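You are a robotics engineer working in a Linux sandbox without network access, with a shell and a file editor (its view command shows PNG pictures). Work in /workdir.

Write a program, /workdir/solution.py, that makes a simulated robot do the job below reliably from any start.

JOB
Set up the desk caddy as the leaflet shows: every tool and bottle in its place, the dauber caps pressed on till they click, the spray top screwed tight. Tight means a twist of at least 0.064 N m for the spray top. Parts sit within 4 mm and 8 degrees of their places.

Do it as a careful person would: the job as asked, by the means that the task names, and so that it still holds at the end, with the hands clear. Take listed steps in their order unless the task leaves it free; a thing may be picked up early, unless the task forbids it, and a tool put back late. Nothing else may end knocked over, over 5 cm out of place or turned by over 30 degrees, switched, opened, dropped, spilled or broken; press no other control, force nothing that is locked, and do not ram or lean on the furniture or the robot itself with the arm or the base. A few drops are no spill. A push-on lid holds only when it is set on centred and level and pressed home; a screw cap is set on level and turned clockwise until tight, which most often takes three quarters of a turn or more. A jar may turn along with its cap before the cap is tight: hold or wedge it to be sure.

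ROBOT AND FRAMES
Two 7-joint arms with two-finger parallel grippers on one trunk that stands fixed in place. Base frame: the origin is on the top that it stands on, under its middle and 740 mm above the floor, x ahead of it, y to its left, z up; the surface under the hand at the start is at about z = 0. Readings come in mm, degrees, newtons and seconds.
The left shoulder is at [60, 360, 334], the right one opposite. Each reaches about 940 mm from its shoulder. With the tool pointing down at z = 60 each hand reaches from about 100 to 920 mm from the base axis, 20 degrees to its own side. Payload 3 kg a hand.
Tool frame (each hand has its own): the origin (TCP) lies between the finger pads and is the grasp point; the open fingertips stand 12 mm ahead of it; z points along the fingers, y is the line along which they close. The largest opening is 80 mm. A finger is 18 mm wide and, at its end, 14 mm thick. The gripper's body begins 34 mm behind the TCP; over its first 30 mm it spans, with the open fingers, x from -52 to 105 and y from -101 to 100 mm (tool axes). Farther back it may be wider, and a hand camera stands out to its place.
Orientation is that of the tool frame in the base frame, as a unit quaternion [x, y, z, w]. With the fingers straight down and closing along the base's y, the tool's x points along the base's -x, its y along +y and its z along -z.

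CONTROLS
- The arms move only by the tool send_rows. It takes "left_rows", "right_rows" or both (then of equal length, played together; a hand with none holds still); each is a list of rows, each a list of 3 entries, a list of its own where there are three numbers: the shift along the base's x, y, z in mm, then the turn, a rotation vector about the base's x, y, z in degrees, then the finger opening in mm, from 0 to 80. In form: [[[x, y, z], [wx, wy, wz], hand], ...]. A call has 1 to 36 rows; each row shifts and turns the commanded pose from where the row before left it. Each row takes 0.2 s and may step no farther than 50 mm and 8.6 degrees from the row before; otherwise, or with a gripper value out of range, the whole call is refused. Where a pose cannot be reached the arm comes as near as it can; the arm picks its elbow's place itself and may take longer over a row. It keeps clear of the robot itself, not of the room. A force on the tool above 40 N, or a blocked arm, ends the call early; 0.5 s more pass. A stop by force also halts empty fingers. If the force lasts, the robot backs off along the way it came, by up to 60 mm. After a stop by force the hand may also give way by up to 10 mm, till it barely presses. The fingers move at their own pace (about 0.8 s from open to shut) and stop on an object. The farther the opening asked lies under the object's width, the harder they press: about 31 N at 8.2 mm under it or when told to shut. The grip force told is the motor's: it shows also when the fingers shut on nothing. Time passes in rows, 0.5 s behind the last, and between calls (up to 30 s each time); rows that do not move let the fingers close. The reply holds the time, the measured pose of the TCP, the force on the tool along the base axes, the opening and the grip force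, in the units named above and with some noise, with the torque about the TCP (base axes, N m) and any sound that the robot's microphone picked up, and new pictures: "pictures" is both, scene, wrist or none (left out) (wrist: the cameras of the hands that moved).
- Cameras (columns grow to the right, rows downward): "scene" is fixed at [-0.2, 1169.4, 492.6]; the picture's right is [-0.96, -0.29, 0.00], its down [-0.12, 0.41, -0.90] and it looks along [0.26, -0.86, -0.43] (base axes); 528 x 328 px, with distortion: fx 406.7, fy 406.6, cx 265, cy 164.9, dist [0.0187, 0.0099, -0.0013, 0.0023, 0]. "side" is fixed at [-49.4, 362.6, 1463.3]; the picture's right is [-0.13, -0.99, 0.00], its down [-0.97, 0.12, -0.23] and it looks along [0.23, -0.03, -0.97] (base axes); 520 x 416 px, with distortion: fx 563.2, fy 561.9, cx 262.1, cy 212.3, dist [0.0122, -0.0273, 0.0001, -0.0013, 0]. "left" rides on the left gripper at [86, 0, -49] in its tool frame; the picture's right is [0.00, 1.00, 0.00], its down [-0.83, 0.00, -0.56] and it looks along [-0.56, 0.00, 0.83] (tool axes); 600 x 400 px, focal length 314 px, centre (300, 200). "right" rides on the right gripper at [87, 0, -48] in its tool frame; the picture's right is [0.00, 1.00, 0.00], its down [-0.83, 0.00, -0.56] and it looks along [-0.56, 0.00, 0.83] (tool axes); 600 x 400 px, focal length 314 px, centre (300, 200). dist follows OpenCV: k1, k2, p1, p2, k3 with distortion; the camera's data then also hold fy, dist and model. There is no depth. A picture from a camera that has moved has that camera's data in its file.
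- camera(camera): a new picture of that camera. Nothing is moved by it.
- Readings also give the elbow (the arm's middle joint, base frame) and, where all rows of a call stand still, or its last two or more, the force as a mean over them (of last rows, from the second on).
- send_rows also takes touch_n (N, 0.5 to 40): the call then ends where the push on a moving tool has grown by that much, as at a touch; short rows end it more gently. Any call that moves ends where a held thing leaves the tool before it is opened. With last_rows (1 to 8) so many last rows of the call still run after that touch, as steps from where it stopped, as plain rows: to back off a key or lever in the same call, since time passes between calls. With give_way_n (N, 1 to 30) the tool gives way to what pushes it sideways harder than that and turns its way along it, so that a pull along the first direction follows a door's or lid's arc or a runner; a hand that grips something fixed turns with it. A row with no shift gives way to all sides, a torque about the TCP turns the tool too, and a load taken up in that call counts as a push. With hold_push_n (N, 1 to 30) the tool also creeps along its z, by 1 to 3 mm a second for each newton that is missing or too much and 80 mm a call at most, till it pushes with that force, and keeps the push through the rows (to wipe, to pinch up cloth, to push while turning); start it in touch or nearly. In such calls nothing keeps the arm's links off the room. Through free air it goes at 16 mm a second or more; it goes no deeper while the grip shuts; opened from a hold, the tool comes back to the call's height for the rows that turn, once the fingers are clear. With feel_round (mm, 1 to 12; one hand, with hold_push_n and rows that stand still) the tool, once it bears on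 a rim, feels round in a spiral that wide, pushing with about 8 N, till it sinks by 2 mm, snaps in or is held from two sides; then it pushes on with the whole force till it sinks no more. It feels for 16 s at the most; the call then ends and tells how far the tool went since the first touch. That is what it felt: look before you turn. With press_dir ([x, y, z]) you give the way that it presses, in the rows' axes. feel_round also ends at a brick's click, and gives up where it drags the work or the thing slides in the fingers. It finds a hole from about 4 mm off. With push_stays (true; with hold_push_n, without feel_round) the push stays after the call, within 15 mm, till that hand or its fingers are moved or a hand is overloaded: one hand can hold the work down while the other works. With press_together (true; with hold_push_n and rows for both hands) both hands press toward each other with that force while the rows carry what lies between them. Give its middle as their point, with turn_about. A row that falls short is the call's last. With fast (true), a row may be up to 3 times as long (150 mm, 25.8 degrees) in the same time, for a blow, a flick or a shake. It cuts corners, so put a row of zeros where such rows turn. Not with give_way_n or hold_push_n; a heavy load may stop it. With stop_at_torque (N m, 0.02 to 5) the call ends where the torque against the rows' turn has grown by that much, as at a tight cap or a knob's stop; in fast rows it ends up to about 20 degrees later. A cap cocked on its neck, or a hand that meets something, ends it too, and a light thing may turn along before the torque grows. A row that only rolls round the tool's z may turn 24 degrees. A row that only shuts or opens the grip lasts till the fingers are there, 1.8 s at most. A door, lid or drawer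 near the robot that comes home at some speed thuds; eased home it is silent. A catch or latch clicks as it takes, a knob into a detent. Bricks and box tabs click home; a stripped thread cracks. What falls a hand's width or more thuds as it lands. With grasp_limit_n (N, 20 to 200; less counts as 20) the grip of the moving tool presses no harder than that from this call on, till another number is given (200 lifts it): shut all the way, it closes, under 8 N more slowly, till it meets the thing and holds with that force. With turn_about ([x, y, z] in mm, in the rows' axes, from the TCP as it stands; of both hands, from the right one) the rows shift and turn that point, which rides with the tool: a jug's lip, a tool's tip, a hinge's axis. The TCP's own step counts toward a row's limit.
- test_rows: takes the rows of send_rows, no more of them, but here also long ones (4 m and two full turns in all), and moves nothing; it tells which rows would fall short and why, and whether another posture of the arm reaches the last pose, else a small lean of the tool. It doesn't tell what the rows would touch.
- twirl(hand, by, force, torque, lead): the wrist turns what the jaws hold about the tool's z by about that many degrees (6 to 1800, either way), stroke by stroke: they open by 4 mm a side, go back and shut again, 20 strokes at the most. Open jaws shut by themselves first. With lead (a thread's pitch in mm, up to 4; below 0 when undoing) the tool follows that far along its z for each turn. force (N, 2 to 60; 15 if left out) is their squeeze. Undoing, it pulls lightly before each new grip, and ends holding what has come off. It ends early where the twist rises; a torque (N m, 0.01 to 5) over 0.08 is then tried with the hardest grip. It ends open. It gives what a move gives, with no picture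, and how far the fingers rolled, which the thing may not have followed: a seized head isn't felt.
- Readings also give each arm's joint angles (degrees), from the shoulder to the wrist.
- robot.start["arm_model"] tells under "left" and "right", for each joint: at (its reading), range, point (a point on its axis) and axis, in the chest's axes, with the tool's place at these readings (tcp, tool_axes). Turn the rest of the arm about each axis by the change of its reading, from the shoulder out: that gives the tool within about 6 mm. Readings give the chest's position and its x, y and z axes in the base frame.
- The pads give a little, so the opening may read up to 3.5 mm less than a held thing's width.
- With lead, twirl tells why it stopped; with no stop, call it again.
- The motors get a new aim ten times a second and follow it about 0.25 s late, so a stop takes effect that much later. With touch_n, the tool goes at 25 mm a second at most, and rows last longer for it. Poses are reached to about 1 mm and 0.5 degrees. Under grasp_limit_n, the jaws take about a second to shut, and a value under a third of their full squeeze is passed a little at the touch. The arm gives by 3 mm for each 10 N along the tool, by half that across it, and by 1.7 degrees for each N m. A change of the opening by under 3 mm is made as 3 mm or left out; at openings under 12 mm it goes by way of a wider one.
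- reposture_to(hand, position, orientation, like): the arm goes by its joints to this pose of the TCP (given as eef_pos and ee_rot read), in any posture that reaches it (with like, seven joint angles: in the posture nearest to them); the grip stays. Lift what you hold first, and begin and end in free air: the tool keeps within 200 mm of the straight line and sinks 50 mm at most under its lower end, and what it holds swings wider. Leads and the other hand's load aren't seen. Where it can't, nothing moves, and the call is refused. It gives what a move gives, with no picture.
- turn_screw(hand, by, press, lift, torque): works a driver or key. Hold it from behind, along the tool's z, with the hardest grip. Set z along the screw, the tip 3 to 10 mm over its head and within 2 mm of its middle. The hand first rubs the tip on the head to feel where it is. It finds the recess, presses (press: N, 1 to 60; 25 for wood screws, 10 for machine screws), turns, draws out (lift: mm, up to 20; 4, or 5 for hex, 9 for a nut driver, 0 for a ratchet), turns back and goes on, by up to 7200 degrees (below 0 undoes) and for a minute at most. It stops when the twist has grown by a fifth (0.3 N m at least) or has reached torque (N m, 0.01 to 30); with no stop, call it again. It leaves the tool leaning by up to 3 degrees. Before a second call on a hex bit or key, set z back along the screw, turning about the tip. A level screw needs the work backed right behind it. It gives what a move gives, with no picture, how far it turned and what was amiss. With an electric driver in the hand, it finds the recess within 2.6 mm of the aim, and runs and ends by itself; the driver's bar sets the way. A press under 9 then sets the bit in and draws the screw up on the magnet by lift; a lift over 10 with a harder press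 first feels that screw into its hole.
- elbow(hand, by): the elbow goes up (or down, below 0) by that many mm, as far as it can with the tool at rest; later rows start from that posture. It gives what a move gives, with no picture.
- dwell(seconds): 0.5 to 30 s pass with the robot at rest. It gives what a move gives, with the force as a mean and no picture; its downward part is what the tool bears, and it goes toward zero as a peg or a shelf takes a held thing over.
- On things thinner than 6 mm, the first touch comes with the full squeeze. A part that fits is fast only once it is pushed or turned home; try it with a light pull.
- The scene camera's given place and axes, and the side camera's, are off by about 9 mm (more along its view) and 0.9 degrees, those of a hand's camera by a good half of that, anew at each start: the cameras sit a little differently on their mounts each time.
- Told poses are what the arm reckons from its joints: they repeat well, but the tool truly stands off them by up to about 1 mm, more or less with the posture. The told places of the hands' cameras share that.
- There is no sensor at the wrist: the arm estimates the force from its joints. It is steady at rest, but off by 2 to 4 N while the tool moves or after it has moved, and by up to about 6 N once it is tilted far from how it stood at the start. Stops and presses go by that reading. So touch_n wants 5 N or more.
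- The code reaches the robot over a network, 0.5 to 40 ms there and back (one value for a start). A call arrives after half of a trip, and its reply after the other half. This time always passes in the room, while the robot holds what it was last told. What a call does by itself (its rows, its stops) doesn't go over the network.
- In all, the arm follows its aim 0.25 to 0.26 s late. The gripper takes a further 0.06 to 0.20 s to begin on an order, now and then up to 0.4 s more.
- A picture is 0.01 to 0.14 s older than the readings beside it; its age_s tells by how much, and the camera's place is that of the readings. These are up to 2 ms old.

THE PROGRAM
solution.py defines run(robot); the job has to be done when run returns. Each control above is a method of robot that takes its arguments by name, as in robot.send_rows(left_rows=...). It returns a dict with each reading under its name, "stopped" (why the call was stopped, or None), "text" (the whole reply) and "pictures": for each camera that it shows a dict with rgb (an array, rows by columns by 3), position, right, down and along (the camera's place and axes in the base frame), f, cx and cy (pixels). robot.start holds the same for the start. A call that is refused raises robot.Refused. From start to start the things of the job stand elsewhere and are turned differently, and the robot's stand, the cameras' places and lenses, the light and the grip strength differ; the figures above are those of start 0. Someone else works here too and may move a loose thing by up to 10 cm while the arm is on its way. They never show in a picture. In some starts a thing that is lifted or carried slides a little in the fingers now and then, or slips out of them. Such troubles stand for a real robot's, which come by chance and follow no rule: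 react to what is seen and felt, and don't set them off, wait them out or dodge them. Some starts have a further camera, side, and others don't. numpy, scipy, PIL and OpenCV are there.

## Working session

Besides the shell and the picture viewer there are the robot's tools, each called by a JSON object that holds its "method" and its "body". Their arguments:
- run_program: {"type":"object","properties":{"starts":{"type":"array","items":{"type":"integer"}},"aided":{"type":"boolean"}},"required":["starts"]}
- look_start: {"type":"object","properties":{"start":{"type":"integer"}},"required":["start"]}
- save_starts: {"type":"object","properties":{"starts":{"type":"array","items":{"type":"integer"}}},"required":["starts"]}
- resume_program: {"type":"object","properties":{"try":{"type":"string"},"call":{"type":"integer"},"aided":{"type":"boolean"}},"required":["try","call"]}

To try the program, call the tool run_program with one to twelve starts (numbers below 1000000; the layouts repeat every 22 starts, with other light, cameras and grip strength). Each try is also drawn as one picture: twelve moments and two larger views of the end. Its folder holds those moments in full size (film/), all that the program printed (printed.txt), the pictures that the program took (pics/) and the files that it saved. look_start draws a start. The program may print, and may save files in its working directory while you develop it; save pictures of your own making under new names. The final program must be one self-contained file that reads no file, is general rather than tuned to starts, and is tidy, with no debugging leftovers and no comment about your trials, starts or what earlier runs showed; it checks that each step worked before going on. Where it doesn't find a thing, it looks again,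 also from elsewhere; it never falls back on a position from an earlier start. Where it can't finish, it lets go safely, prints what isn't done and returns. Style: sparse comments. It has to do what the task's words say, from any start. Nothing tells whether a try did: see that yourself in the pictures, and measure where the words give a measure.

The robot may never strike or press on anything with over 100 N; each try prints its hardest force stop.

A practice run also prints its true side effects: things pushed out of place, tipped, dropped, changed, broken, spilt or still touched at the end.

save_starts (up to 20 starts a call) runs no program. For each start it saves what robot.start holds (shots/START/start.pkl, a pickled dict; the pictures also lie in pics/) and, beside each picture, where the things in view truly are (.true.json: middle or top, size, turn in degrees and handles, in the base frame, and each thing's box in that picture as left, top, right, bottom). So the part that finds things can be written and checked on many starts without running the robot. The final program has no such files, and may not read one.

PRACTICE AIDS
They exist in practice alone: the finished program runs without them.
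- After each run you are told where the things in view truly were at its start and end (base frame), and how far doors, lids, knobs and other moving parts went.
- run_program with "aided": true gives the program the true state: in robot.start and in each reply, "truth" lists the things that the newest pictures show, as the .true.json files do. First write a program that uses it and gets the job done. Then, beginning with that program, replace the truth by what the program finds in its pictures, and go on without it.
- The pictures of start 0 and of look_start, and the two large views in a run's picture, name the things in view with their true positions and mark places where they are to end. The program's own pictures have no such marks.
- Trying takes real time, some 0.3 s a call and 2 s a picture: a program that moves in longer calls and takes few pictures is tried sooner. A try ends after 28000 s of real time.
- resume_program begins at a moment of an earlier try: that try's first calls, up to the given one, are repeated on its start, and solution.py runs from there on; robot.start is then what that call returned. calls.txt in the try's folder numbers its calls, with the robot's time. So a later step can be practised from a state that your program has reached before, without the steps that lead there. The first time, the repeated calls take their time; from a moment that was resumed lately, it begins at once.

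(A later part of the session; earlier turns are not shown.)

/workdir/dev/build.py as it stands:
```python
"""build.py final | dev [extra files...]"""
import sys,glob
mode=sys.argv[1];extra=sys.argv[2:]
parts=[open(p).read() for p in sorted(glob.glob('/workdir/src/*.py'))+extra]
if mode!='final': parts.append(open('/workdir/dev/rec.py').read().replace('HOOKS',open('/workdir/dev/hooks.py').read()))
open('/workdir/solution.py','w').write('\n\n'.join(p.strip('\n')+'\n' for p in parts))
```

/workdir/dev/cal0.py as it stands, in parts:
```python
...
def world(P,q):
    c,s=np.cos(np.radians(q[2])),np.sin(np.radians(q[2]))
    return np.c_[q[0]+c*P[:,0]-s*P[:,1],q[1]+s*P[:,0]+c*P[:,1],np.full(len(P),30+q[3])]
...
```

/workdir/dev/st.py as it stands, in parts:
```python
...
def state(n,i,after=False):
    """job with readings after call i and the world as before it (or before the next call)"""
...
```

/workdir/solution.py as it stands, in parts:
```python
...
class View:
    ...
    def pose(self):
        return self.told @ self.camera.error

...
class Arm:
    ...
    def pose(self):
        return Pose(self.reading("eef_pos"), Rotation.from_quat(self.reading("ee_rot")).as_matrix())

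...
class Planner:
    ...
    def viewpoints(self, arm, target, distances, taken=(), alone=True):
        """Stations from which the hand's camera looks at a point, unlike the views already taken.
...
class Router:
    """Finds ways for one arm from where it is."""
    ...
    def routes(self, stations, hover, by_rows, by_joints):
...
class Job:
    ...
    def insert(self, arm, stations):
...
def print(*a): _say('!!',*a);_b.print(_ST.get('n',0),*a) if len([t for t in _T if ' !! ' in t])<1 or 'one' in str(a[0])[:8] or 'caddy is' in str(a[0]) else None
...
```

```bash
cd /workdir; cat src/60_plan.py
```

```text
# ---------------------------------------------------------------- planning

Pick = namedtuple("Pick", "cost arm grip stations")

TOOLS = (*CUP_HOLES, "ruler", "creaser")
# heights at which a thing may be gripped, the best first, and headings of the hand
HOLDS = {
    **{name: ((55, 63, 48), (0,)) for name in DAUBERS},
    "spritz bottle": ((51, 57, 80, 75, 42), (0,)), "mister": ((66, 76, 54), (0,)), "scrubber": ((46, 39), (0,)),
    "dome brush": ((38,), (0,)), "cap": ((14, 9.5), (0,)), "spray top": ((13.5, 8), (0,)),
    "cup": ((62, 52), (*range(-60, 61, 20), *range(120, 241, 20))), "divider": ((68, 56), (0,)),
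    "glue pen": ((88, 94, 102, 108, 60, 45, 37), (0,)), "detail brush": ((88, 94, 102, 60, 45, 37), (0,)),
    "mop brush": ((88, 94, 104, 116, 70, 50, 37), (0,)), "ruler": ((80, 60, 120, 134, 42, 24), (90, 270, 0, 180)),
    "creaser": ((80, 60, 100, 106, 42, 24), (90, 270, 0, 180)),
}
# how far from upright a thing rights itself when it is let go
RIGHTING = {"spray top": 28, "cap": 28}
REST_COST, LAY_COST, PASS_COST, PINCH_COST = 12.0, 34.0, 9.0, 15.0
MEETING_GAP, HOVER, FAR_COST = 120, 24, 2.0
BARE = Relief(np.zeros(GRID_SIZE, np.float32))


def make_grip(shape, pose, cost):
    """The grip with the tool at this pose in the thing's frame, or None if the hand doesn't fit round it there."""
    points = pose.inv()(shape.points[::3])
    x, y, z = abs(points[:, 0]), abs(points[:, 1]), points[:, 2]
    pads = (x < 9) & (z > -6) & (z < 12)
    if not pads.any() or within(PALM, points[z < -30], 3).any():
        return None
    width = 2 * y[pads].max()
    touched = shape.points[::3][pads & (2 * y > width - 1.2)]
    if np.ptp(touched[:, 2]) < 4 or (2 * y[(x < 11) & (z < 0)] > width + 2).any():
        return None
    return grip_at(shape, pose, width, cost)


@cache
def grips_of(kind):
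    shape, (heights, spins) = SHAPES[kind], HOLDS[kind]
    shifts = [(0, 0, 0), (0, 4, 1), (0, 8, 3)]
    if shape.height < 40:
        shifts += [(aside, back, price + 4) for _, back, price in shifts for aside in (-5, 5)]
    grips = []
    for (rank, height), spin, lean in product(enumerate(heights), spins, np.arange(-90, 91, 7.5)):
        for aside, back, price in shifts + [(0, 11, 8)] * int(abs(lean) == 90):
            pose = Pose(UP * height, tool_axes(spin, lean)).nudged((aside, 0, -back, 0, 0, 0))
            price += rank / 3 + abs(lean) / (60 if kind in TOOLS else 18) + 1.5 * bool(lean % 15) + (spin % 90 > 0)
            grips.append(make_grip(shape, pose, price))
    grips = sorted(filter(None, grips), key=lambda grip: grip.cost)
    return grips + [grip._replace(pose=CAP_OVER @ grip.pose) for grip in grips if kind == "cap" and grip.pose.R[2, 2] > -0.9]


def spins_of(thing):
    """The turns about its own axis that leave a thing as it was."""
    return rz(np.arange(0, 360, 15.0 if thing.shape.order == 0 else 180.0 if thing.kind == "divider" else 360.0))


def levelled(thing, pose):
    """The same pose, with a round thing spun so that its x lies level."""
    if thing.shape.order or not 20 < pose.tilt() < 160:
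        return pose
    return Pose(pose.p, rz(heading(pose.R[:, 2]) + 90) @ rx(pose.tilt()))


def hover_over(thing, pose, grip):
    """How far the hand has to rise from a grip for its fingertips to be above the thing."""
    return float(np.clip(pose(thing.shape.corners)[:, 2].max() + 20 - pose(grip.pose.p)[2], 20, 60))


def alike(p, R, tool):
    return (norm(p - tool.p) < 20) & ((R * tool.R).sum((-1, -2)) > 2.86)


def ball_gaps(a, b, mine, theirs):
    gaps = norm(a[:, mine, None] - b[:, None, theirs]) - BALL_RADII[mine, None] - BALL_RADII[theirs]
    return gaps.min((1, 2))


def own_gap(balls, relief):
    """The gap between an arm's links and its own base or what stands on the desk."""
    gap = ball_gaps(balls, balls, BALL_LINKS >= 5, BALL_LINKS <= 2) - 12
    for size, margin in ((BALL_RADII < 50, 54), (BALL_RADII >= 50, 66)):
        k = size & (BALL_LINKS >= 4) & ~IN_HAND
        gap = np.minimum(gap, (balls[:, k, 2] - 0.9 * BALL_RADII[k] - relief.height(balls[:, k], margin)).min(1))
    return gap


def hands_fit(one, other, room=14):
    """Whether two hands can have these grips at once, and come and go."""
    wrists = norm(backed(one.pose, 220).p - backed(other.pose, 220).p)
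    if one.pose.R[:, 2] @ other.pose.R[:, 2] < -0.75 or wrists < 300 + 2 * room:
        return False
    for a, b in ((one, other), (other, one)):
        cloud = (a.pose.inv() @ b.pose)(np.vstack([PALM_CLOUD, finger_cloud(b.opening)])[::2])
        if within(np.vstack([PALM, finger_boxes(a.opening)]), cloud, room).any():
            return False
    return True


class Planner:
    def __init__(self, world, arms):
        self.world, self.arms = world, arms
        self.barred = []

    def other(self, arm):
        return next(other for other in self.arms if other is not arm)

    def free_arms(self):
        return [arm for arm in self.arms if not arm.held]

    def room(self, p, R, opening, relief):
        """The price of the narrowest gap between the hand at each pose and what stands around."""
        cost, k = np.full(len(p), np.inf), np.flatnonzero(R[:, 2, 2] < 0.1)
        axes, origin = R.transpose(0, 2, 1).astype(np.float32), p[:, None].astype(np.float32)
        for margin, price in ((2, 8), (4, 3), (8, 1), (14, 0)):
            for cloud, side, above in ((finger_cloud(opening), margin, 0.3 + margin / 20), (PALM_CLOUD, margin + 4, margin + 2)):
                points = cloud @ axes[k] + origin[k]
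                k = k[(points[..., 2] - relief.height(points, side) > above).all(1)]
            cost[k] = price
        return cost

    def gap_between(self, arm, balls, beside, hands_meet=False):
        """The gap to the other arm in this posture."""
        theirs, every = self.other(arm).chain.balls(beside[None]), BALL_LINKS >= 0
        return np.minimum(ball_gaps(balls, theirs, (BALL_LINKS >= 1) & ~IN_HAND, every),
                          ball_gaps(balls, theirs, IN_HAND, ~IN_HAND if hands_meet else every))

    def crowding(self, arm, balls, beside, hands_meet=False):
        gap = self.gap_between(arm, balls, beside, hands_meet)
        return np.where(gap > 18, np.maximum(0, 65 - gap) / 8 + 8 * (gap < 42), np.inf)

    def strain(self, arm, q, relief, beside=None, hands_meet=False):
        """The price of each posture for being near a joint's end, the room or the other arm, parked if not beside it."""
        other, balls = self.other(arm), arm.chain.balls(q)
        slack, gap = arm.chain.slack(q), own_gap(balls, relief)
        cost = self.crowding(arm, balls, other.berth.posture if beside is None else beside, hands_meet)
        k = np.flatnonzero((cost > FAR_COST) & (beside is None))
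        cost[k] = np.minimum(cost[k], FAR_COST + self.crowding(arm, balls[k], other.far_berth.posture))
        cost += np.maximum(0, 20 - slack) / 6 + np.maximum(0, 40 - gap) / 12 + np.maximum(0, 15 - gap) / 2
        cost += abs(q[:, 2]) / 150 + np.maximum(0, abs(q[:, 4]) - 100) / 20
        return np.where((slack > 2) & (gap > 5), cost, np.inf)

    def stations(self, arm, p, R, opening, relief, rise, cost=0.0, beside=None):
        """Those of the tool's poses that the arm can take and rise from, by their index, the best first."""
        cost = cost + self.room(p, R, opening, relief)
        for barred_arm, tool in self.barred:
            cost[(barred_arm is arm) & alike(p, R, tool)] = np.inf
        k = np.flatnonzero(np.isfinite(cost) & (norm(p - 150 * R[:, :, 2] - arm.chain.shoulder) < 830))
        if not len(k):
            return {}
        q, ok = arm.chain.postures(p[k], R[k])
        k, q = np.repeat(k, ok.sum(1)), q[ok]
        if not len(k):
            return {}
        high, ok = arm.chain.solve(q, p[k] + rise * UP, R[k], 5)
        strain = np.maximum(*(self.strain(arm, v, relief, beside) for v in (q, high))) + np.where(ok, 0, np.inf)
        best = {}
        for i in np.argsort(cost[k] + strain):
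            if np.isfinite(strain[i]):
                best.setdefault(k[i], Station(cost[k[i]] + strain[i], Pose(p[k[i]], R[k[i]]), q[i], strain[i]))
        return best

    def stations_for(self, arm, thing, pose, grip, relief, rise, level=False):
        R = pose.R @ spins_of(thing)
        p, R = pose.p + R @ grip.pose.p, R @ grip.pose.R
        cost = np.where(abs(R[:, 2, 1]) > 0.3, np.inf, 6 * abs(R[:, 2, 1])) if level else 0.0
        return list(self.stations(arm, p, R, grip.opening, relief, rise, cost).values())

    def viewpoints(self, arm, target, distances, taken=(), alone=True):
        """Stations from which the hand's camera looks at a point, unlike the views already taken.

        distances: the best and the farthest. If the arm isn't alone, it looks past the other from the side."""
        other, u = self.other(arm), DICE.uniform(-1, 1, (500, 5))
        R = tool_axes(180 * u[:, 0], 28 + 60 * u[:, 1])
        aside = u[:, 2:4] ** 3 * (0.25, 0.4)
        ray = np.einsum("nij,nj->ni", R @ EYE.R, unit(np.c_[aside, np.ones(len(u))]))
        far = np.interp(u[:, 4] ** 2, (0, 1), distances)
        eye, slant = target - far[:, None] * ray, np.degrees(np.arccos(-ray[:, 2]))
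        cost = abs(slant - (0 if alone else 50)) / 25 + (far - distances[0]) / 60 + 4 * norm(aside)
        for view in taken:
            cost += 6 * np.exp(-(norm(ray - unit(target - view.pose.p)) / 0.55) ** 2)
        relief = self.world.relief(other.held)
        cost += 6 * relief.hides(np.tile(target + 15 * UP, (len(u), 1)), eye)
        if not alone:
            offsets = other.chain.balls(other.posture[None])[0] - target
            along = np.clip(-ray @ offsets.T, 0, far[:, None])
            gap = (norm(offsets + along[..., None] * ray[:, None]) - BALL_RADII).min(1)
            cost += np.where(gap > 0, np.maximum(0, 40 - gap) / 10, np.inf)
        relief, beside = Relief(relief.widened[0] + 25), None if alone else other.posture
        return list(self.stations(arm, eye - R @ EYE.p, R, 80, relief, 10, cost, beside).values())

    def press_points(self, arm, top):
        """Stations with the shut fingertips on a point."""
        yaw, lean = (v.ravel() for v in np.meshgrid(np.arange(0, 360, 15.0), (0.0, 15.0, -15.0, 30.0, -30.0)))
        R = tool_axes(yaw, lean)
        p = top - np.einsum("nij,nj->ni", R, np.c_[-9 * np.sign(lean), 0 * lean, 12 + 0 * lean])
        return list(self.stations(arm, p + 3 * UP, R, 0, self.world.relief(), 20, abs(lean) / 4).values())

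    def push_points(self, arm, thing, shift):
        """Stations with the shut fingertips behind a thing, from which they can push it along by this shift."""
        way, points = unit(shift), thing.pose(thing.shape.points[::5])
        points = points[np.argsort(-points[:, 2])]
        ups = 2.5, min(14, np.ptp(points[:, 2]) / 2)
        spin, lean, up = (v.ravel() for v in np.meshgrid(np.arange(0, 360, 30.0), np.arange(-45, 46, 7.5), ups))
        R = tool_axes(heading(way) + spin, lean)
        fingers, p = finger_cloud(0) @ R.transpose(0, 2, 1), thing.centre - 8 * R[:, :, 2]
        p[:, 2] = points[-1, 2] + up - fingers[..., 2].min(1)
        fingers += p[:, None]
        rear = np.interp(3 - fingers[..., 2], -points[:, 2], np.minimum.accumulate(points @ way), left=np.inf)
        p -= way * ((fingers @ way - rear).max(1, keepdims=True) + 6)
        others, cost = self.world.relief(thing), abs(lean) / 15 + 2.0 * (spin % 90 > 0) + up / 10
        cost += np.max([self.room(p + share * shift, R, 0, others) for share in (0.25, 0.5, 0.75)], 0)
        ends = self.stations(arm, p + shift, R, 0, others, 40, cost)
        cost = np.array([ends[k].cost if k in ends else np.inf for k in range(len(p))])
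        return list(self.stations(arm, p, R, 0, self.world.relief(), 40, cost).values())

    def meeting(self, giver, grip, taken, back):
        """Stations in the air for a hand-over, each that far back along its fingers, or None."""
        taker, relief = self.other(giver), self.world.relief(giver.held)
        a, b = grip.pose.R[:, 2], taken.pose.R[:, 2]
        own = np.c_[unit(np.cross(a + b, a - b)), unit(b - a), unit(a + b)]
        u = DICE.uniform(-1, 1, (240, 6))
        R = rz(90 * (giver.side - 1) + 50 * u[:, 0]) @ ry(60 * u[:, 1]) @ rx(25 * u[:, 2]) @ DOWN @ own.T
        p = (430, 0, 290) + (90, 130, 90) * u[:, 3:] - R @ (grip.pose.p + taken.pose.p) / 2
        load = giver.held.shape.points[::60] @ R.transpose(0, 2, 1) + p[:, None]
        cost = np.where((load[..., 2] > relief.height(load, 24) + 50).all(1), u[:, 5], np.inf)
        ends = []
        for arm, tool in ((giver, grip.pose), (taker, taken.pose)):
            ends.append(self.stations(arm, p + R @ tool.p, R @ tool.R, 80, relief, 10, cost))
            cost = np.where(np.isin(np.arange(len(p)), list(ends[0])), 0, np.inf)
        for k in sorted(ends[1], key=lambda k: ends[0][k].cost + ends[1][k].cost)[:20]:
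            pair = []
            for arm, mine, theirs in ((giver, ends[0][k], ends[1][k]), (taker, ends[1][k], ends[0][k])):
                tool = backed(mine.tool, back)
                q, ok = arm.chain.solve(mine.posture[None], tool.p[None], tool.R[None], 8)
                strain = self.strain(arm, np.vstack([mine.posture, q]), relief, theirs.posture, True).max()
                if ok[0] and strain < 4 and not any(x is arm and norm(t.p - tool.p) < 8 for x, t in self.barred):
                    pair.append(Station(0.0, tool, q[0], 0.0))
            if len(pair) == 2:
                return pair
        return None


class Errand:
    """The ways of bringing one thing to its seat: straight, from hand to hand, or with a rest on the desk.

    Without a seat, the thing only goes to a free spot."""

    def __init__(self, planner, thing, seat=None, relief=None):
        self.planner, self.thing, self.seat = planner, thing, seat
        self.relief = relief or planner.world.relief(thing)
        self.grips = grips_of(thing.kind)
        self.known = {}

    def recall(self, key, work):
            self.known[key] = work()

    def seatings(self, arm, grip):
        kind, upright = self.thing.kind, -grip.pose.R[2, 2]
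        askew = (kind == "spray top" and (upright < 0.98 or norm(grip.pose.p[:2]) > 3)) or (kind == "cap" and upright < 0.77)
        if not self.seat or askew:
            return []
        return self.recall((arm.name, grip), lambda: self.planner.stations_for(
            arm, self.thing, self.seat, grip, self.relief, SEATS[self.thing.name].depth + HOVER))

    def seating_cost(self, arm, grip):
        stations = self.seatings(arm, grip)
        return stations[0].cost if stations else np.inf

    def takers(self, arm, relayed=False):
        """The grips that this arm can take the thing over with, to seat it or to hand it back, with their cost."""
        def priced():
            if relayed:
                grips = [grip for grip in self.grips if grip.cost < 3.6 and abs(grip.pose.R[2, 2]) < 0.1]
                costs = [self.passing_cost(arm, grip, False) for grip in grips]
            else:
                grips = [grip for grip in self.grips if grip.cost < 5.5]
                costs = [self.seating_cost(arm, grip) for grip in grips]
            pairs = [(grip.cost + cost, grip) for grip, cost in zip(grips, costs) if np.isfinite(cost)]
            return sorted(pairs, key=lambda pair: pair[0])[:60]

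        return self.recall((arm.name, relayed), priced)

    def passes(self, arm, grip, relays=True):
        """Grips for the other hand to take the thing over with, the best first."""
        for relayed in (False, True)[:1 + relays] if self.seat and self.thing.kind in TOOLS else ():
            for (cost, taker), spin in product(self.takers(self.planner.other(arm), relayed), spins_of(self.thing)[::3]):
                turned = taker._replace(pose=Pose(R=spin) @ taker.pose)
                if hands_fit(grip, turned):
                    yield cost + PASS_COST, turned

    def passing_cost(self, arm, grip, relays=True):
        return next(self.passes(arm, grip, relays), (np.inf,))[0]

    def rest_poses(self):
        """Poses over the origin in which the thing may be put down, with their cost and the pose that it ends in."""
        shape, slant = self.thing.shape, RIGHTING.get(self.thing.kind, 0)
        poses = [(REST_COST if tilt == 0 else LAY_COST, shape.resting(tilt), shape.resting(tilt)) for tilt in shape.rests]
        poses += [(REST_COST + tilt / 10, shape.resting(tilt), shape.resting(0)) for tilt in (slant / 2, slant) if slant]
        poses += [(LAY_COST + 2, shape.resting(105), shape.resting(90))] * (self.thing.kind == "cap")
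        poses += [(cost + 3, pose.raised(15), end) for cost, pose, end in poses if self.thing.kind in TOOLS]
        return [] if self.thing.kind == "divider" else sorted(poses, key=lambda pose: pose[0])

    def rest_choices(self, grip):
        choices = []
        for cost, pose, end in self.rest_poses():
            R = pose.R @ spins_of(self.thing)
            p, R = pose.p + R @ grip.pose.p, R @ grip.pose.R
            room = self.planner.room(p, R, grip.opening, BARE) + np.where(abs(R[:, 2, 1]) > 0.3, np.inf, 0)
            if np.isfinite(room).any():
                choices.append((cost + room.min(), pose, end))
        return sorted(choices, key=lambda choice: choice[0])

    def resting_cost(self, grip):
        return min((choice[0] for choice in self.rest_choices(grip)), default=np.inf)

    def freedom(self):
        """How far each cell of the desk is from the nearest other thing."""
        return cv2.distanceTransform((self.relief.widened[0] == 0).astype(np.uint8), cv2.DIST_L2, 3) * CELL

    def free_spots(self):
        """Places on the desk with room around them, the best first."""
        spots = np.mgrid[160:560:20, -600:800:20, 0:1].reshape(3, -1).T.astype(float)
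        room = self.freedom()[cells(spots)] - self.thing.shape.reach
        way = norm(spots - self.thing.centre * (1, 1, 0)) + norm(spots - self.planner.world["caddy"].pose.p)
        cost = np.where(room > 20, np.maximum(0, 110 - room) / 10 + way / 300 + (spots[:, 1] > 700), np.inf)
        while np.isfinite(cost).any():
            spot = spots[cost.argmin()]
            yield spot
            cost[norm(spots - spot) < 70] = np.inf

    def rest(self, arm, grip):
        """Stations for putting the thing down so that it can go on from there, with its pose then, or None."""
        options = []
        for (_, pose, end), spot in product(self.rest_choices(grip)[:2], islice(self.free_spots(), 10)):
            for yaw in (0,) if pose.tilt() < 1 and not self.thing.shape.order else range(0, 360, 45):
                at = flat_pose(*spot, yaw)
                stations = self.planner.stations_for(arm, self.thing, at @ pose, grip, self.relief, 40, True)
                if stations:
                    options.append((stations[0].cost + len(options) / 6, stations, at @ end))
            if len(options) > 30:
                break
        best = np.inf, None
        for cost, stations, end in sorted(options, key=lambda option: option[0])[:12]:
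            if cost + 2 < best[0]:
                cost += min(self.pick(end, end.tilt() > 20).cost, 200) if self.seat else 0
                best = min(best, (cost, (stations, end)), key=lambda option: option[0])
        return best[1]

    def pick_stations(self, arm, pose, grip):
        return self.planner.stations_for(arm, self.thing, pose, grip, self.relief, hover_over(self.thing, pose, grip), True)

    def pick(self, supposed=None, relays=True):
        """The arm, the grip and the stations with which the best whole way begins, from its pose or a supposed one."""
        pose = levelled(self.thing, supposed or self.thing.pose)
        best, options = Pick(np.inf, None, None, []), []
        for grip, arm in product(self.grips, self.planner.arms if supposed else self.planner.free_arms()):
            cost = grip.cost + 0.7 * arm.parked
            stations = self.pick_stations(arm, pose, grip) if cost < best.cost - 1 else None
            if stations:
                options.append(Pick(cost + stations[0].cost, arm, grip, stations))
                onward = self.seating_cost(arm, grip) if self.seat else self.resting_cost(grip) - REST_COST
                best = min(best, options[-1]._replace(cost=options[-1].cost + onward), key=lambda pick: pick.cost)
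        for option in sorted(options, key=lambda pick: pick.cost)[:60] if relays and self.seat else ():
            if option.cost + PASS_COST + 3 < best.cost:
                onward = min(self.resting_cost(option.grip), self.passing_cost(option.arm, option.grip))
                best = min(best, option._replace(cost=option.cost + onward), key=lambda pick: pick.cost)
        return best

    def reaching_cost(self, enough=np.inf):
        """The cost of the best grip on the thing where it is, or of the first that is good enough."""
        pose, best = levelled(self.thing, self.thing.pose), np.inf
        for grip, arm in product(self.grips, self.planner.arms):
            if best >= enough and grip.cost < best:
                best = min([best, *(grip.cost + station.cost for station in self.pick_stations(arm, pose, grip)[:1])])
        return best

    def pinches(self, u):
        """A pose of the tool round the thing for each row of numbers, as low as the hand gets there, and its cost."""
        thing, R = self.thing, tool_axes(180 * u[:, 0], 60 * u[:, 1]) @ rx(12 * u[:, 2] ** 3)
        p = thing.centre + 14 * u[:, 3:4] * unit(R[:, :, 0] * (1, 1, 0))
        hand = np.vstack([PALM_CLOUD, finger_cloud(46)]) @ R.transpose(0, 2, 1).astype("f") + p[:, None].astype("f")
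        p[:, 2] += np.maximum(0, (self.relief.height(hand, 6) - hand[..., 2]).max(1) + 4.1) + 4 * u[:, 4] ** 4
        x, y, z = np.moveaxis((thing.pose(thing.shape.points[::6]) - p[:, None]) @ R, -1, 0)
        p += R[:, :, 1] * (y.max(1) + y.min(1))[:, None] / 2
        between = np.mean((abs(x) < 9) & (z < 11), axis=1)
        askew = abs(np.sin(2 * np.arccos(R[:, :, 1] @ thing.pose.R[:, 2])))
        return p, R, np.where(between > 0.08, PINCH_COST + np.maximum(0, 0.5 - between) * 40 + 8 * askew, np.inf)

    def pinch(self):
        """A loose grip from any side, enough to lift a small thing out of a corner."""
        best, numbers = Pick(np.inf, None, None, []), {}
        for spread in np.geomspace(0.5, 0.02, 30) if self.thing.shape.height < 40 else ():
            u = DICE.uniform(-1, 1, (800, 5))
            for k, (_, middle) in enumerate(numbers.values()):
                u[k::4] = np.clip(middle + spread * u[k::4], -1, 1)
            p, R, cost = self.pinches(u)
            cost[cost > best.cost] = np.inf
            for arm in self.planner.free_arms():
                for k, station in islice(self.planner.stations(arm, p, R, 46, self.relief, 30, cost).items(), 1):
                    if station.cost < numbers.get(arm, (np.inf,))[0]:
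                        numbers[arm] = station.cost, u[k]
                    if station.cost < best.cost:
                        best = Pick(station.cost, arm, Grip(self.thing.pose.inv() @ station.tool, 25, 46, 0.0, 14), [station])
            if best.cost < PINCH_COST + 3:
                break
        return best

    def shove(self):
        """An arm, its stations and the shift that push the thing to where a hand gets at it, or None."""
        thing, free, options = self.thing, self.freedom(), []
        points = thing.pose(thing.shape.points[::10])
        for way, length in product(rz(np.arange(0, 360, 15.0))[:, :, 0], (40, 80, 120)):
            swept = points + way * np.linspace(8, length + 15, 12)[:, None, None]
            if (swept[..., 2] > self.relief.height(swept) - 1.5).all():
                rolls = norm(np.cross(way, thing.pose.R[:, 2])) * (thing.pose.tilt() > 20 and not thing.shape.order)
                options.append((4 * rolls + length / 40 - min(free[cells(swept[-1])].min(), 60) / 15, length * way))
        for (_, shift), arm in product(sorted(options, key=lambda option: option[0]), self.planner.free_arms()):
            stations = self.planner.push_points(arm, thing, shift)
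            if stations and self.pick(thing.pose.shifted(shift - 7 * unit(shift))).arm:
                return arm, stations, shift
        return None
```

```bash
cd /workdir; sed -n 60,268p src/20_shapes.py | cut -c1-170
```

```text
            a = np.radians(np.concatenate([arc + quarter for quarter in (0, 90, 180, 270)]))
            side = np.repeat([(1, 1), (-1, 1), (-1, -1), (1, -1)], len(arc), 0).T
            r = np.minimum(half, corner if corner > 1 else 0)
            x, y = side[0] * (half - r) + r * np.cos(a), side[1] * (depth - r) + r * np.sin(a)
            facing = a + (np.roll(a, -1) - a) % (2 * np.pi) / 2
        corners = np.dstack([x, y, z + 0 * x])
        out = np.c_[np.cos(facing), np.sin(facing), 0 * facing]
        rise, flare = np.diff(z, axis=0), (np.diff(corners, axis=0) * out).sum(2)
        flare = np.where(rise == 0, np.diff(half, axis=0), flare)
        normals = unit(out * rise[..., None] - UP * flare[..., None]) * (-1 if hollow else 1)
        self.corners, self.normals = at(corners), normals @ at.R.T
        self.colours = np.array([COLOUR[row[2]] for row in rows[:-1]])[:, None] + np.zeros(len(facing), int)
        if rim:
            self.colours[abs(normals[..., 1]) < 0.9] = COLOUR[rim]

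    def placed(self, pose):
        part = copy.copy(self)
        part.at, part.corners, part.normals = pose @ self.at, pose(self.corners), self.normals @ pose.R.T
        return part

    def holds(self, points, margin=0.0):
        x, y, z = np.moveaxis(self.at.inv()(points), -1, 0)
        half = np.interp(z, self.z, self.half) + margin
        across = np.hypot(x, y) < half if self.depth is None else (abs(x) < half) & (abs(y) < self.depth + margin)
        return across & (z > self.z[0] - margin) & (z < self.z[-1] + margin + 1.1 * self.hollow)

    def faces(self, step):
        """Points over the surface, with normals, colours and the area that each stands for."""
        after = np.roll(self.corners, -1, 1)
        a, b, c, d = (v.reshape(-1, 3) for v in (self.corners[:-1], after[:-1], self.corners[1:], after[1:]))
        wide = np.maximum(1, np.ceil(np.maximum(norm(b - a), norm(d - c)) / step)).astype(int)
        tall = np.maximum(1, np.ceil(np.maximum(norm(c - a), norm(d - b)) / step)).astype(int)
        quad, u = spread_along(wide)
        low, high = (a[quad] + u[:, None] * (b - a)[quad]), (c[quad] + u[:, None] * (d - c)[quad])
        strip, v = spread_along(tall[quad])
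        quad = quad[strip]
        area = norm(np.cross(d - a, c - b)) / (2 * wide * tall)
        return (low[strip] + v[:, None] * (high - low)[strip], self.normals.reshape(-1, 3)[quad],
                self.colours.ravel()[quad], area[quad])

    def edges(self, step, rng):
        """Points along the mesh's edges, with their direction and the normals and colours on both sides."""
        V, N, C = self.corners, self.normals, self.colours
        middle = (V[:-1] + V[1:] + np.roll(V[:-1] + V[1:], -1, 1)) / 4
        rings = V[1:-1], np.roll(V, -1, 1)[1:-1], N[:-1], N[1:], middle[1:] - middle[:-1]
        seams = V[:-1], V[1:], np.roll(N, 1, 1), N, middle - np.roll(middle, 1, 1)
        a, b, n1, n2, across = (np.vstack([p.reshape(-1, 3), q.reshape(-1, 3)]) for p, q in zip(rings, seams))
        c1, c2 = np.r_[C[:-1].ravel(), C.ravel()], np.r_[C[1:].ravel(), C.ravel()]
        bulging = ((n2 - n1) * across).sum(1) > 1e-6
        k, share = spread_along((norm(b - a) / step + rng.random(len(a))).astype(int) * (bulging | (c1 != c2)))
        return a[k] + share[:, None] * (b - a)[k], unit(b - a)[k], n1[k], n2[k], c1[k], c2[k], bulging[k]


def hole(x, y, rows, **shape):
    return Part(rows, at=Pose((x, y, 0)), hollow=True, **shape)


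def block(half_x, half_y, low, high, colour, x=0.0, y=0.0, **shape):
    return Part([(half_x, low, colour), (half_x, high, colour)], half_y, at=Pose((x, y, 0)), **shape)


class Shape:
    """A thing's form and colours. rests: the tilts about its x at which it can stand or lie."""

    def __init__(self, *parts, rests=(0,), order=0, grain=None, yaws=(0, 360)):
        rng = np.random.default_rng(0)
        self.parts, self.rests, self.order, self.yaws = parts, rests, order, yaws
        self.corners = np.vstack([part.corners.reshape(-1, 3) for part in parts])
        self.size = np.ptp(self.corners, axis=0)
        self.grain = grain or float(np.clip(np.sort(self.size)[1] / 5, 3, 14))
        self.height = self.corners[:, 2].max()
        self.centre = UP * self.height / 2
        self.reach = norm(self.corners - self.centre).max()
        P, N, C, area = (np.concatenate(v) for v in zip(*(part.faces(1.6) for part in parts)))
        bare = ~self.holds(P + 0.3 * N) & self.holds(P - 0.3 * N, 0.2)
        self.points = P[bare]
        k = rng.choice(len(P), 400, p=area * bare / (area * bare).sum())
        self.skin = P[k], N[k], C[k]
        self.colour = np.bincount(C[k], 1.05 + N[k, 2]).argmax()
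        step = np.clip(self.reach / 40, 1.5, 5)
        edges = [np.concatenate(v) for v in zip(*(part.edges(step, rng) for part in parts))]
        P, _, n1, n2, c1, c2, bulging = edges
        out = unit(n1 + n2)
        bare = ~self.holds(P + 0.6 * out) & self.holds(P - 0.6 * out, 0.3)
        self.edges = [v[bare & ~np.isin(c1, RAGGED) & ~np.isin(c2, RAGGED)] for v in edges]
        halo = P + out * np.clip(self.reach / 15, 3, 8)
        share = bare * bulging * ~self.holds(halo, 2) * (0.3 + norm(n1 - n2))
        k = rng.choice(len(P), 400, p=share / share.sum())
        self.halo = halo[k], n1[k], n2[k], c1[k]

    def holds(self, points, margin=0.0):
        solid = np.any([part.holds(points, margin) for part in self.parts if not part.hollow], 0)
        return solid & ~np.any([part.holds(points, -margin) for part in self.parts if part.hollow], 0)

    def resting(self, tilt, floor=0.0):
        """Its pose at that tilt on a level floor, with its centre over the origin."""
        R = rx(tilt)
        return Pose((*-(R @ self.centre)[:2], floor - (self.corners @ R[2]).min()), R)


def dauber_shape(body):
    return Shape(Part([(15, 0, "glaze"), (17, 2, "glaze"), (17, 8, body), (17, 53.6, "glaze"), (17, 57, body),
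                       (17, 63, body), (13.2, 65, body), (13.2, 71.5, body), (12, 72, "slate"), (11.5, 74, "slate"),
                       (8.4, 78, "slate")]), rests=(0, 90))


def rod(start, end, radius, colour):
    along = np.subtract(end, start)
    return Part([(radius, 0, colour), (radius, norm(along), colour)], at=Pose(start, aligned(UP, unit(along))))


def well(x, y, radius):
    return hole(x, y, [(radius, FLOOR, "shade"), (radius, 29, "blue")])


def slot(x, y, half_x, half_y):
    return hole(x, y, [(half_x, FLOOR, "shade"), (half_x, 29, "blue")], depth=half_y)


# The leaflet's plan of the caddy: x runs towards the bottles, y to the back.
FLOOR = 6.0
WELLS = {"black dauber": (16, 42, 17.9), "teal dauber": (66, 42, 17.9), "pink dauber": (116, 42, 17.9),
         "spritz bottle": (16, -40, 17.9), "mister": (66, -40, 11.9), "scrubber": (116, -40, 16.4),
         "dome brush": (-108, -43, 20), "cup": (-91, 36, 30)}
SLOTS = {"divider": (-20, 0, 1.7, 55.4), "ruler": (-52, -60, 11.4, 1.8), "creaser": (-52, -24, 9.3, 2.8)}
CUP_HOLES = {"glue pen": (7.55, -13.05, 6.4), "detail brush": (-15.05, 0, 5.6), "mop brush": (7.55, 13.05, 7.1)}
HANDLE = Shape(*(rod(a, b, 3.6, "rose") for a, b in pairwise(
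    [(-28, 0, 67), (-43, 0, 67), (-49, 0, 61), (-49, 0, 44), (-43, 0, 38), (-28, 0, 37)])))

SHAPES = {
    "caddy": Shape(block(145.9, 77.9, 0, 29.7, "blue", corner=8),
                   *(well(*w) for w in WELLS.values()), *(slot(*s) for s in SLOTS.values()), order=1),
    "leaflet": Shape(Part([(210, 0, "any"), (210, 300, "any")], 1), rests=(-30,), order=1, yaws=(-135, -45)),
    "pedestal": Shape(Part([(72, 0, "white"), (70, 100, "white"), (60, 145, "white"), (62, 400, "white")]),
                      block(80, 94, 0, 22, "white", -75), block(75, 72, 0, 100, "white", -75)),
    "keep-out": Shape(Part([(95, 0, "any"), (95, 135, "any"), (78, 165, "any")])),
    "mast": Shape(Part([(50, 0, "black"), (50, 50, "black"), (40, 50, "black"), (40, 90, "black")]),
                  block(68, 27, 88, 107, "black", 3), rod((-20, 0, 100), (-190, 0, 800), 24, "black")),
    "holder": Shape(block(68.5, 19.5, 0, 20, "wood", corner=4), order=2),
    "rack": Shape(*(block(108, 5, 0, 14, "wood", y=y) for y in (-45, 45)),
                  *(block(5, 45, 0, 6, "wood", x=x) for x in (-93, 93)),
                  *(block(2, 6, 14, 20, "wood", x + dx, y) for x in (-88, 0, 90) for dx in (-12, 12) for y in (-45, 45)),
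                  order=2),
    "divider": Shape(Part([(54.8, 0, "card"), (54.8, 25, "card"), (69, 25, "card"), (72, 27, "card"), (72, 70, "card"),
                           (69, 77, "card"), (62, 80, "card")], 1.5, rim="ply"), rests=(0, 90), order=2),
    "black dauber": dauber_shape("black"),
    "teal dauber": dauber_shape("teal"),
    "pink dauber": dauber_shape("pink"),
    "cap": Shape(Part([(16, 0, "frost"), (16.1, 17.6, "white"), (14.2, 19, "white")]), rests=(0, 90)),
    "spritz bottle": Shape(Part([(14.8, 0, "navy"), (16.8, 2, "navy"), (16.8, 54, "navy"), (15.2, 60.8, "navy"),
                                 (7.2, 67, "navy"), (7.1, 78.7, "navy")]), rests=(0, 90)),
    "mister": Shape(Part([(9.3, 0, "glaze"), (11, 2, "glaze"), (11, 8, "lilac"), (11, 56, "glaze"), (11, 61, "lilac"),
                          (11, 79, "lilac"), (8.3, 82, "lilac")]), rests=(0, 90)),
    "scrubber": Shape(Part([(13.8, 0, "pale"), (15.6, 2, "pale"), (15.6, 43, "red"), (17, 52, "red"), (15, 59, "red"),
                            (8, 62, "red")]), rests=(0, 90)),
    "spray top": Shape(Part([(11.2, 0, "black"), (11.2, 14.6, "black"), (9.5, 16, "black"), (7.3, 16, "black"),
                             (6.7, 33, "black"), (5.5, 34, "black")]), rests=(105, 0)),
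    "dome brush": Shape(Part([(17.8, 0, "tan"), (18, 23, "mirror"), (22.3, 23, "mirror"), (26.1, 29, "mirror"),
                              (25.3, 40, "steel"), (22.8, 46, "steel"), (17, 52, "steel"), (9, 56, "steel"),
                              (2, 57, "steel")]), rests=(0, 72)),
    "cup": Shape(Part([(26, 0, "rose"), (28.5, 3, "rose"), (29.3, 7.5, "glaze"), (29.4, 26.7, "rose"),
                       (28.7, 70, "rose"), (27.5, 78.3, "rose")]),
                 hole(0, 0, [(25.7, 70, "white"), (25.8, 70, "rose"), (25.8, 78.2, "rose")]),
                 *(hole(x, y, [(r, 6, "bore"), (r, 70, "white")]) for x, y, r in CUP_HOLES.values()),
                 *HANDLE.parts, rests=(0, 90, -90), order=1),
    "glue pen": Shape(Part([(3, 0, "mint"), (5.6, 3, "mint"), (5.6, 86, "white"), (5.6, 120, "white"),
                            (4, 122, "white")]), rests=(90,)),
    "detail brush": Shape(Part([(3, 0, "denim"), (4.8, 3, "denim"), (4.6, 110, "chrome"), (3.5, 130, "hair"),
                                (1, 145, "hair")]), rests=(90,)),
    "mop brush": Shape(Part([(4, 0, "black"), (6, 3, "black"), (6, 112.7, "chrome"), (6.5, 130, "hair"), (11.5, 150, "hair"),
                             (8, 164, "hair")]), rests=(90,)),
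    "ruler": Shape(Part([(9, 0, "cream"), (11, 2, "cream"), (11, 148, "cream"), (9, 150, "cream")], 1.5),
                   rests=(90,), order=2),
    "creaser": Shape(Part([(7, 0, "ivory"), (9, 2, "ivory"), (9, 100, "ivory"), (6, 116, "ivory"), (1, 130, "ivory")], 2.5),
                     rests=(90,), order=2),
}

# How things lie on their stands before the job.
STANDS = {
    "rack": {name: Pose((x, -65, z), rx(-90)) for name, x, z in (
        ("mop brush", 91, 20), ("ruler", 46, 15.5), ("glue pen", 1, 19.6), ("creaser", -42, 16.5),
        ("detail brush", -87, 18.8))},
    "holder": {"divider": Pose((0, 0, 4))},
}
LOADED = {stand: Shape(*SHAPES[stand].parts, *(part.placed(pose) for name, pose in load.items()
                                               for part in SHAPES[name].parts), order=1, grain=6)
          for stand, load in STANDS.items()}

# Where everything belongs, in the leaflet's order, and how deep it goes in there.
Seat = namedtuple("Seat", "host place depth")
DAUBERS = ("black dauber", "teal dauber", "pink dauber")
CAPS = ("first cap", "second cap", "third cap")
CAP_OVER = Pose(UP * SHAPES["cap"].height, rx(180))


def in_caddy(*names):
    return {name: Seat("caddy", flat_pose(*{**WELLS, **SLOTS}[name][:2], FLOOR, 90 * (name == "divider")), 24)
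            for name in names}


SEATS = {
    **in_caddy("divider", *DAUBERS),
    **{cap: Seat(dauber, Pose((0, 0, 65.5)), 13) for cap, dauber in zip(CAPS, DAUBERS)},
    **in_caddy("spritz bottle", "mister", "scrubber"),
    "spray top": Seat("spritz bottle", Pose((0, 0, 73.5)), 6),
    **in_caddy("dome brush", "cup"),
    **{name: Seat("cup", Pose((x, y, 6)), 72) for name, (x, y, _) in CUP_HOLES.items()},
    **in_caddy("creaser", "ruler"),
}
```

```bash
cd /workdir; cat dev/sv.py | cut -c1-200; for r in 034_start279 034_start278 037_start310 037_start314 037_start324 037_start330 036_start305 036_start309 033_start254 033_start255; do echo $r $(grep -E "^[0-9]+ t[0-9]+ (take|insert|hand_over) ruler|inspect" runs/$r/trace.txt | awk '{printf "%s:%s ",$1,$3}'); done; ls runs/040_start374 runs/041_start354 runs/041_start354/pics | head -30
```

```text
"""sv.py cols scale[/box] run:i[-j][:names] ...  draws the model's outlines (after the call's processing)"""
import sys; sys.path.insert(0,'/workdir/dev')
from st import *
ims=[];lab=[];sc,_,box=sys.argv[2].partition('/');sc=float(sc)
for a in sys.argv[3:]:
    n,i,*rest=a.split(':');lo,_,hi=i.partition('-')
    for i in [i for i in picidx(n) if int(lo)<=i<=int(hi or lo)]:
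        j=state(n,i,True);W=j.world;v=j.view;held=[x.held for x in j.arms];mid=None
        im=cv2.resize(v.rgb[...,::-1],None,fx=sc,fy=sc,interpolation=cv2.INTER_CUBIC)
        for t in W.things.values():
            if t.pose is None or t.name=='leaflet' or (rest and not any(t.name.startswith(x) for x in rest[0].split(','))): continue
            if rest and t.name.startswith(rest[0].split(',')[0]): mid=(v.project(t.centre)[0]+.5)*sc
            P=outline(t.shape,t.pose,v,W.relief(*held,t,clutter=False).hides if t not in held else None)[0]
            for u in ((v.project(P)[0]+.5)*sc).astype(int):
                if u.min()>=0: im[u[1]:u[1]+1+(sc>2.4),u[0]:u[0]+1+(sc>2.4)]=(0,0,255) if t in held else (0,255,255)
        if box:
            mid=np.clip(mid if mid is not None else (0,0),0,im.shape[1::-1]);im=cv2.getRectSubPix(im,(int(box),)*2,(int(mid[0])+.5,int(mid[1])+.5))[::-1,::-1]
        ims.append(np.ascontiguousarray(im));lab.append(f'{n[-3:]}:{i}{j.arm.name[0]}')
mosaic(ims,'/workdir/view/a.png',int(sys.argv[1]),1,lab)
034_start279
034_start278
037_start310
037_start314
037_start324
037_start330
036_start305 509:take 509:take 509:take 509:take 509:take 509:inspect
036_start309
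033_start254
033_start255
runs/040_start374:
calls.txt
film.png
printed.txt
solution.py
trace.txt

runs/041_start354:
calls.txt
film
film.png
p_right.png
p_scene.png
p_side.png
pics
printed.txt
solution.py

runs/041_start354/pics:
903_scene.json
903_scene.png
904_right.json
904_right.png
905_side.json
905_side.png
```

```bash
cd /workdir; python dev/build.py dev; python -m pyflakes solution.py 2>&1 | head -5; head -12 dev/fake.py | cut -c1-200; OMP_NUM_THREADS=1 timeout 300 python - <<'EOF'
import sys,time; sys.path.insert(0,'dev')
from st import *
j=state('036_start305',200)
for arm in j.arms:
    t=time.time();st=j.planner.viewpoints(arm,j.world['caddy'].pose.p,(240,460))
    r=Router(j.planner,arm,80).routes(st,0,True,True);print(arm.name,len(r),r and round(r[0].cost,1),round(time.time()-t,1))
EOF
```

```text
python3.13: No module named pyflakes
from v import *
from hl import MODEL
class FakeRobot:
    class Refused(Exception): pass
    start={'arm_model':MODEL,'chest position':[0,0,334.]}
def setq(arm,q):
    p,R=arm.chain.tool(q[None]);arm.readings.update({arm.name+'_eef_pos':p[0],arm.name+'_ee_rot':Rotation.from_matrix(R[0]).as_quat(),arm.name+'_joint angles':q,arm.name+'_width':80})
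def layout(k):
    """world for layout k: from a survey if there is one, else from the truth of a saved start"""
    rd={};arms=[Arm(h,FakeRobot,rd) for h in HANDS]
    for a in arms: setq(a,a.berth.posture)
    W=World([a.chain.shoulder for a in arms]);W.clutter[:]=0
left 13 11.1 1.2
right 16 10.7 0.9
```

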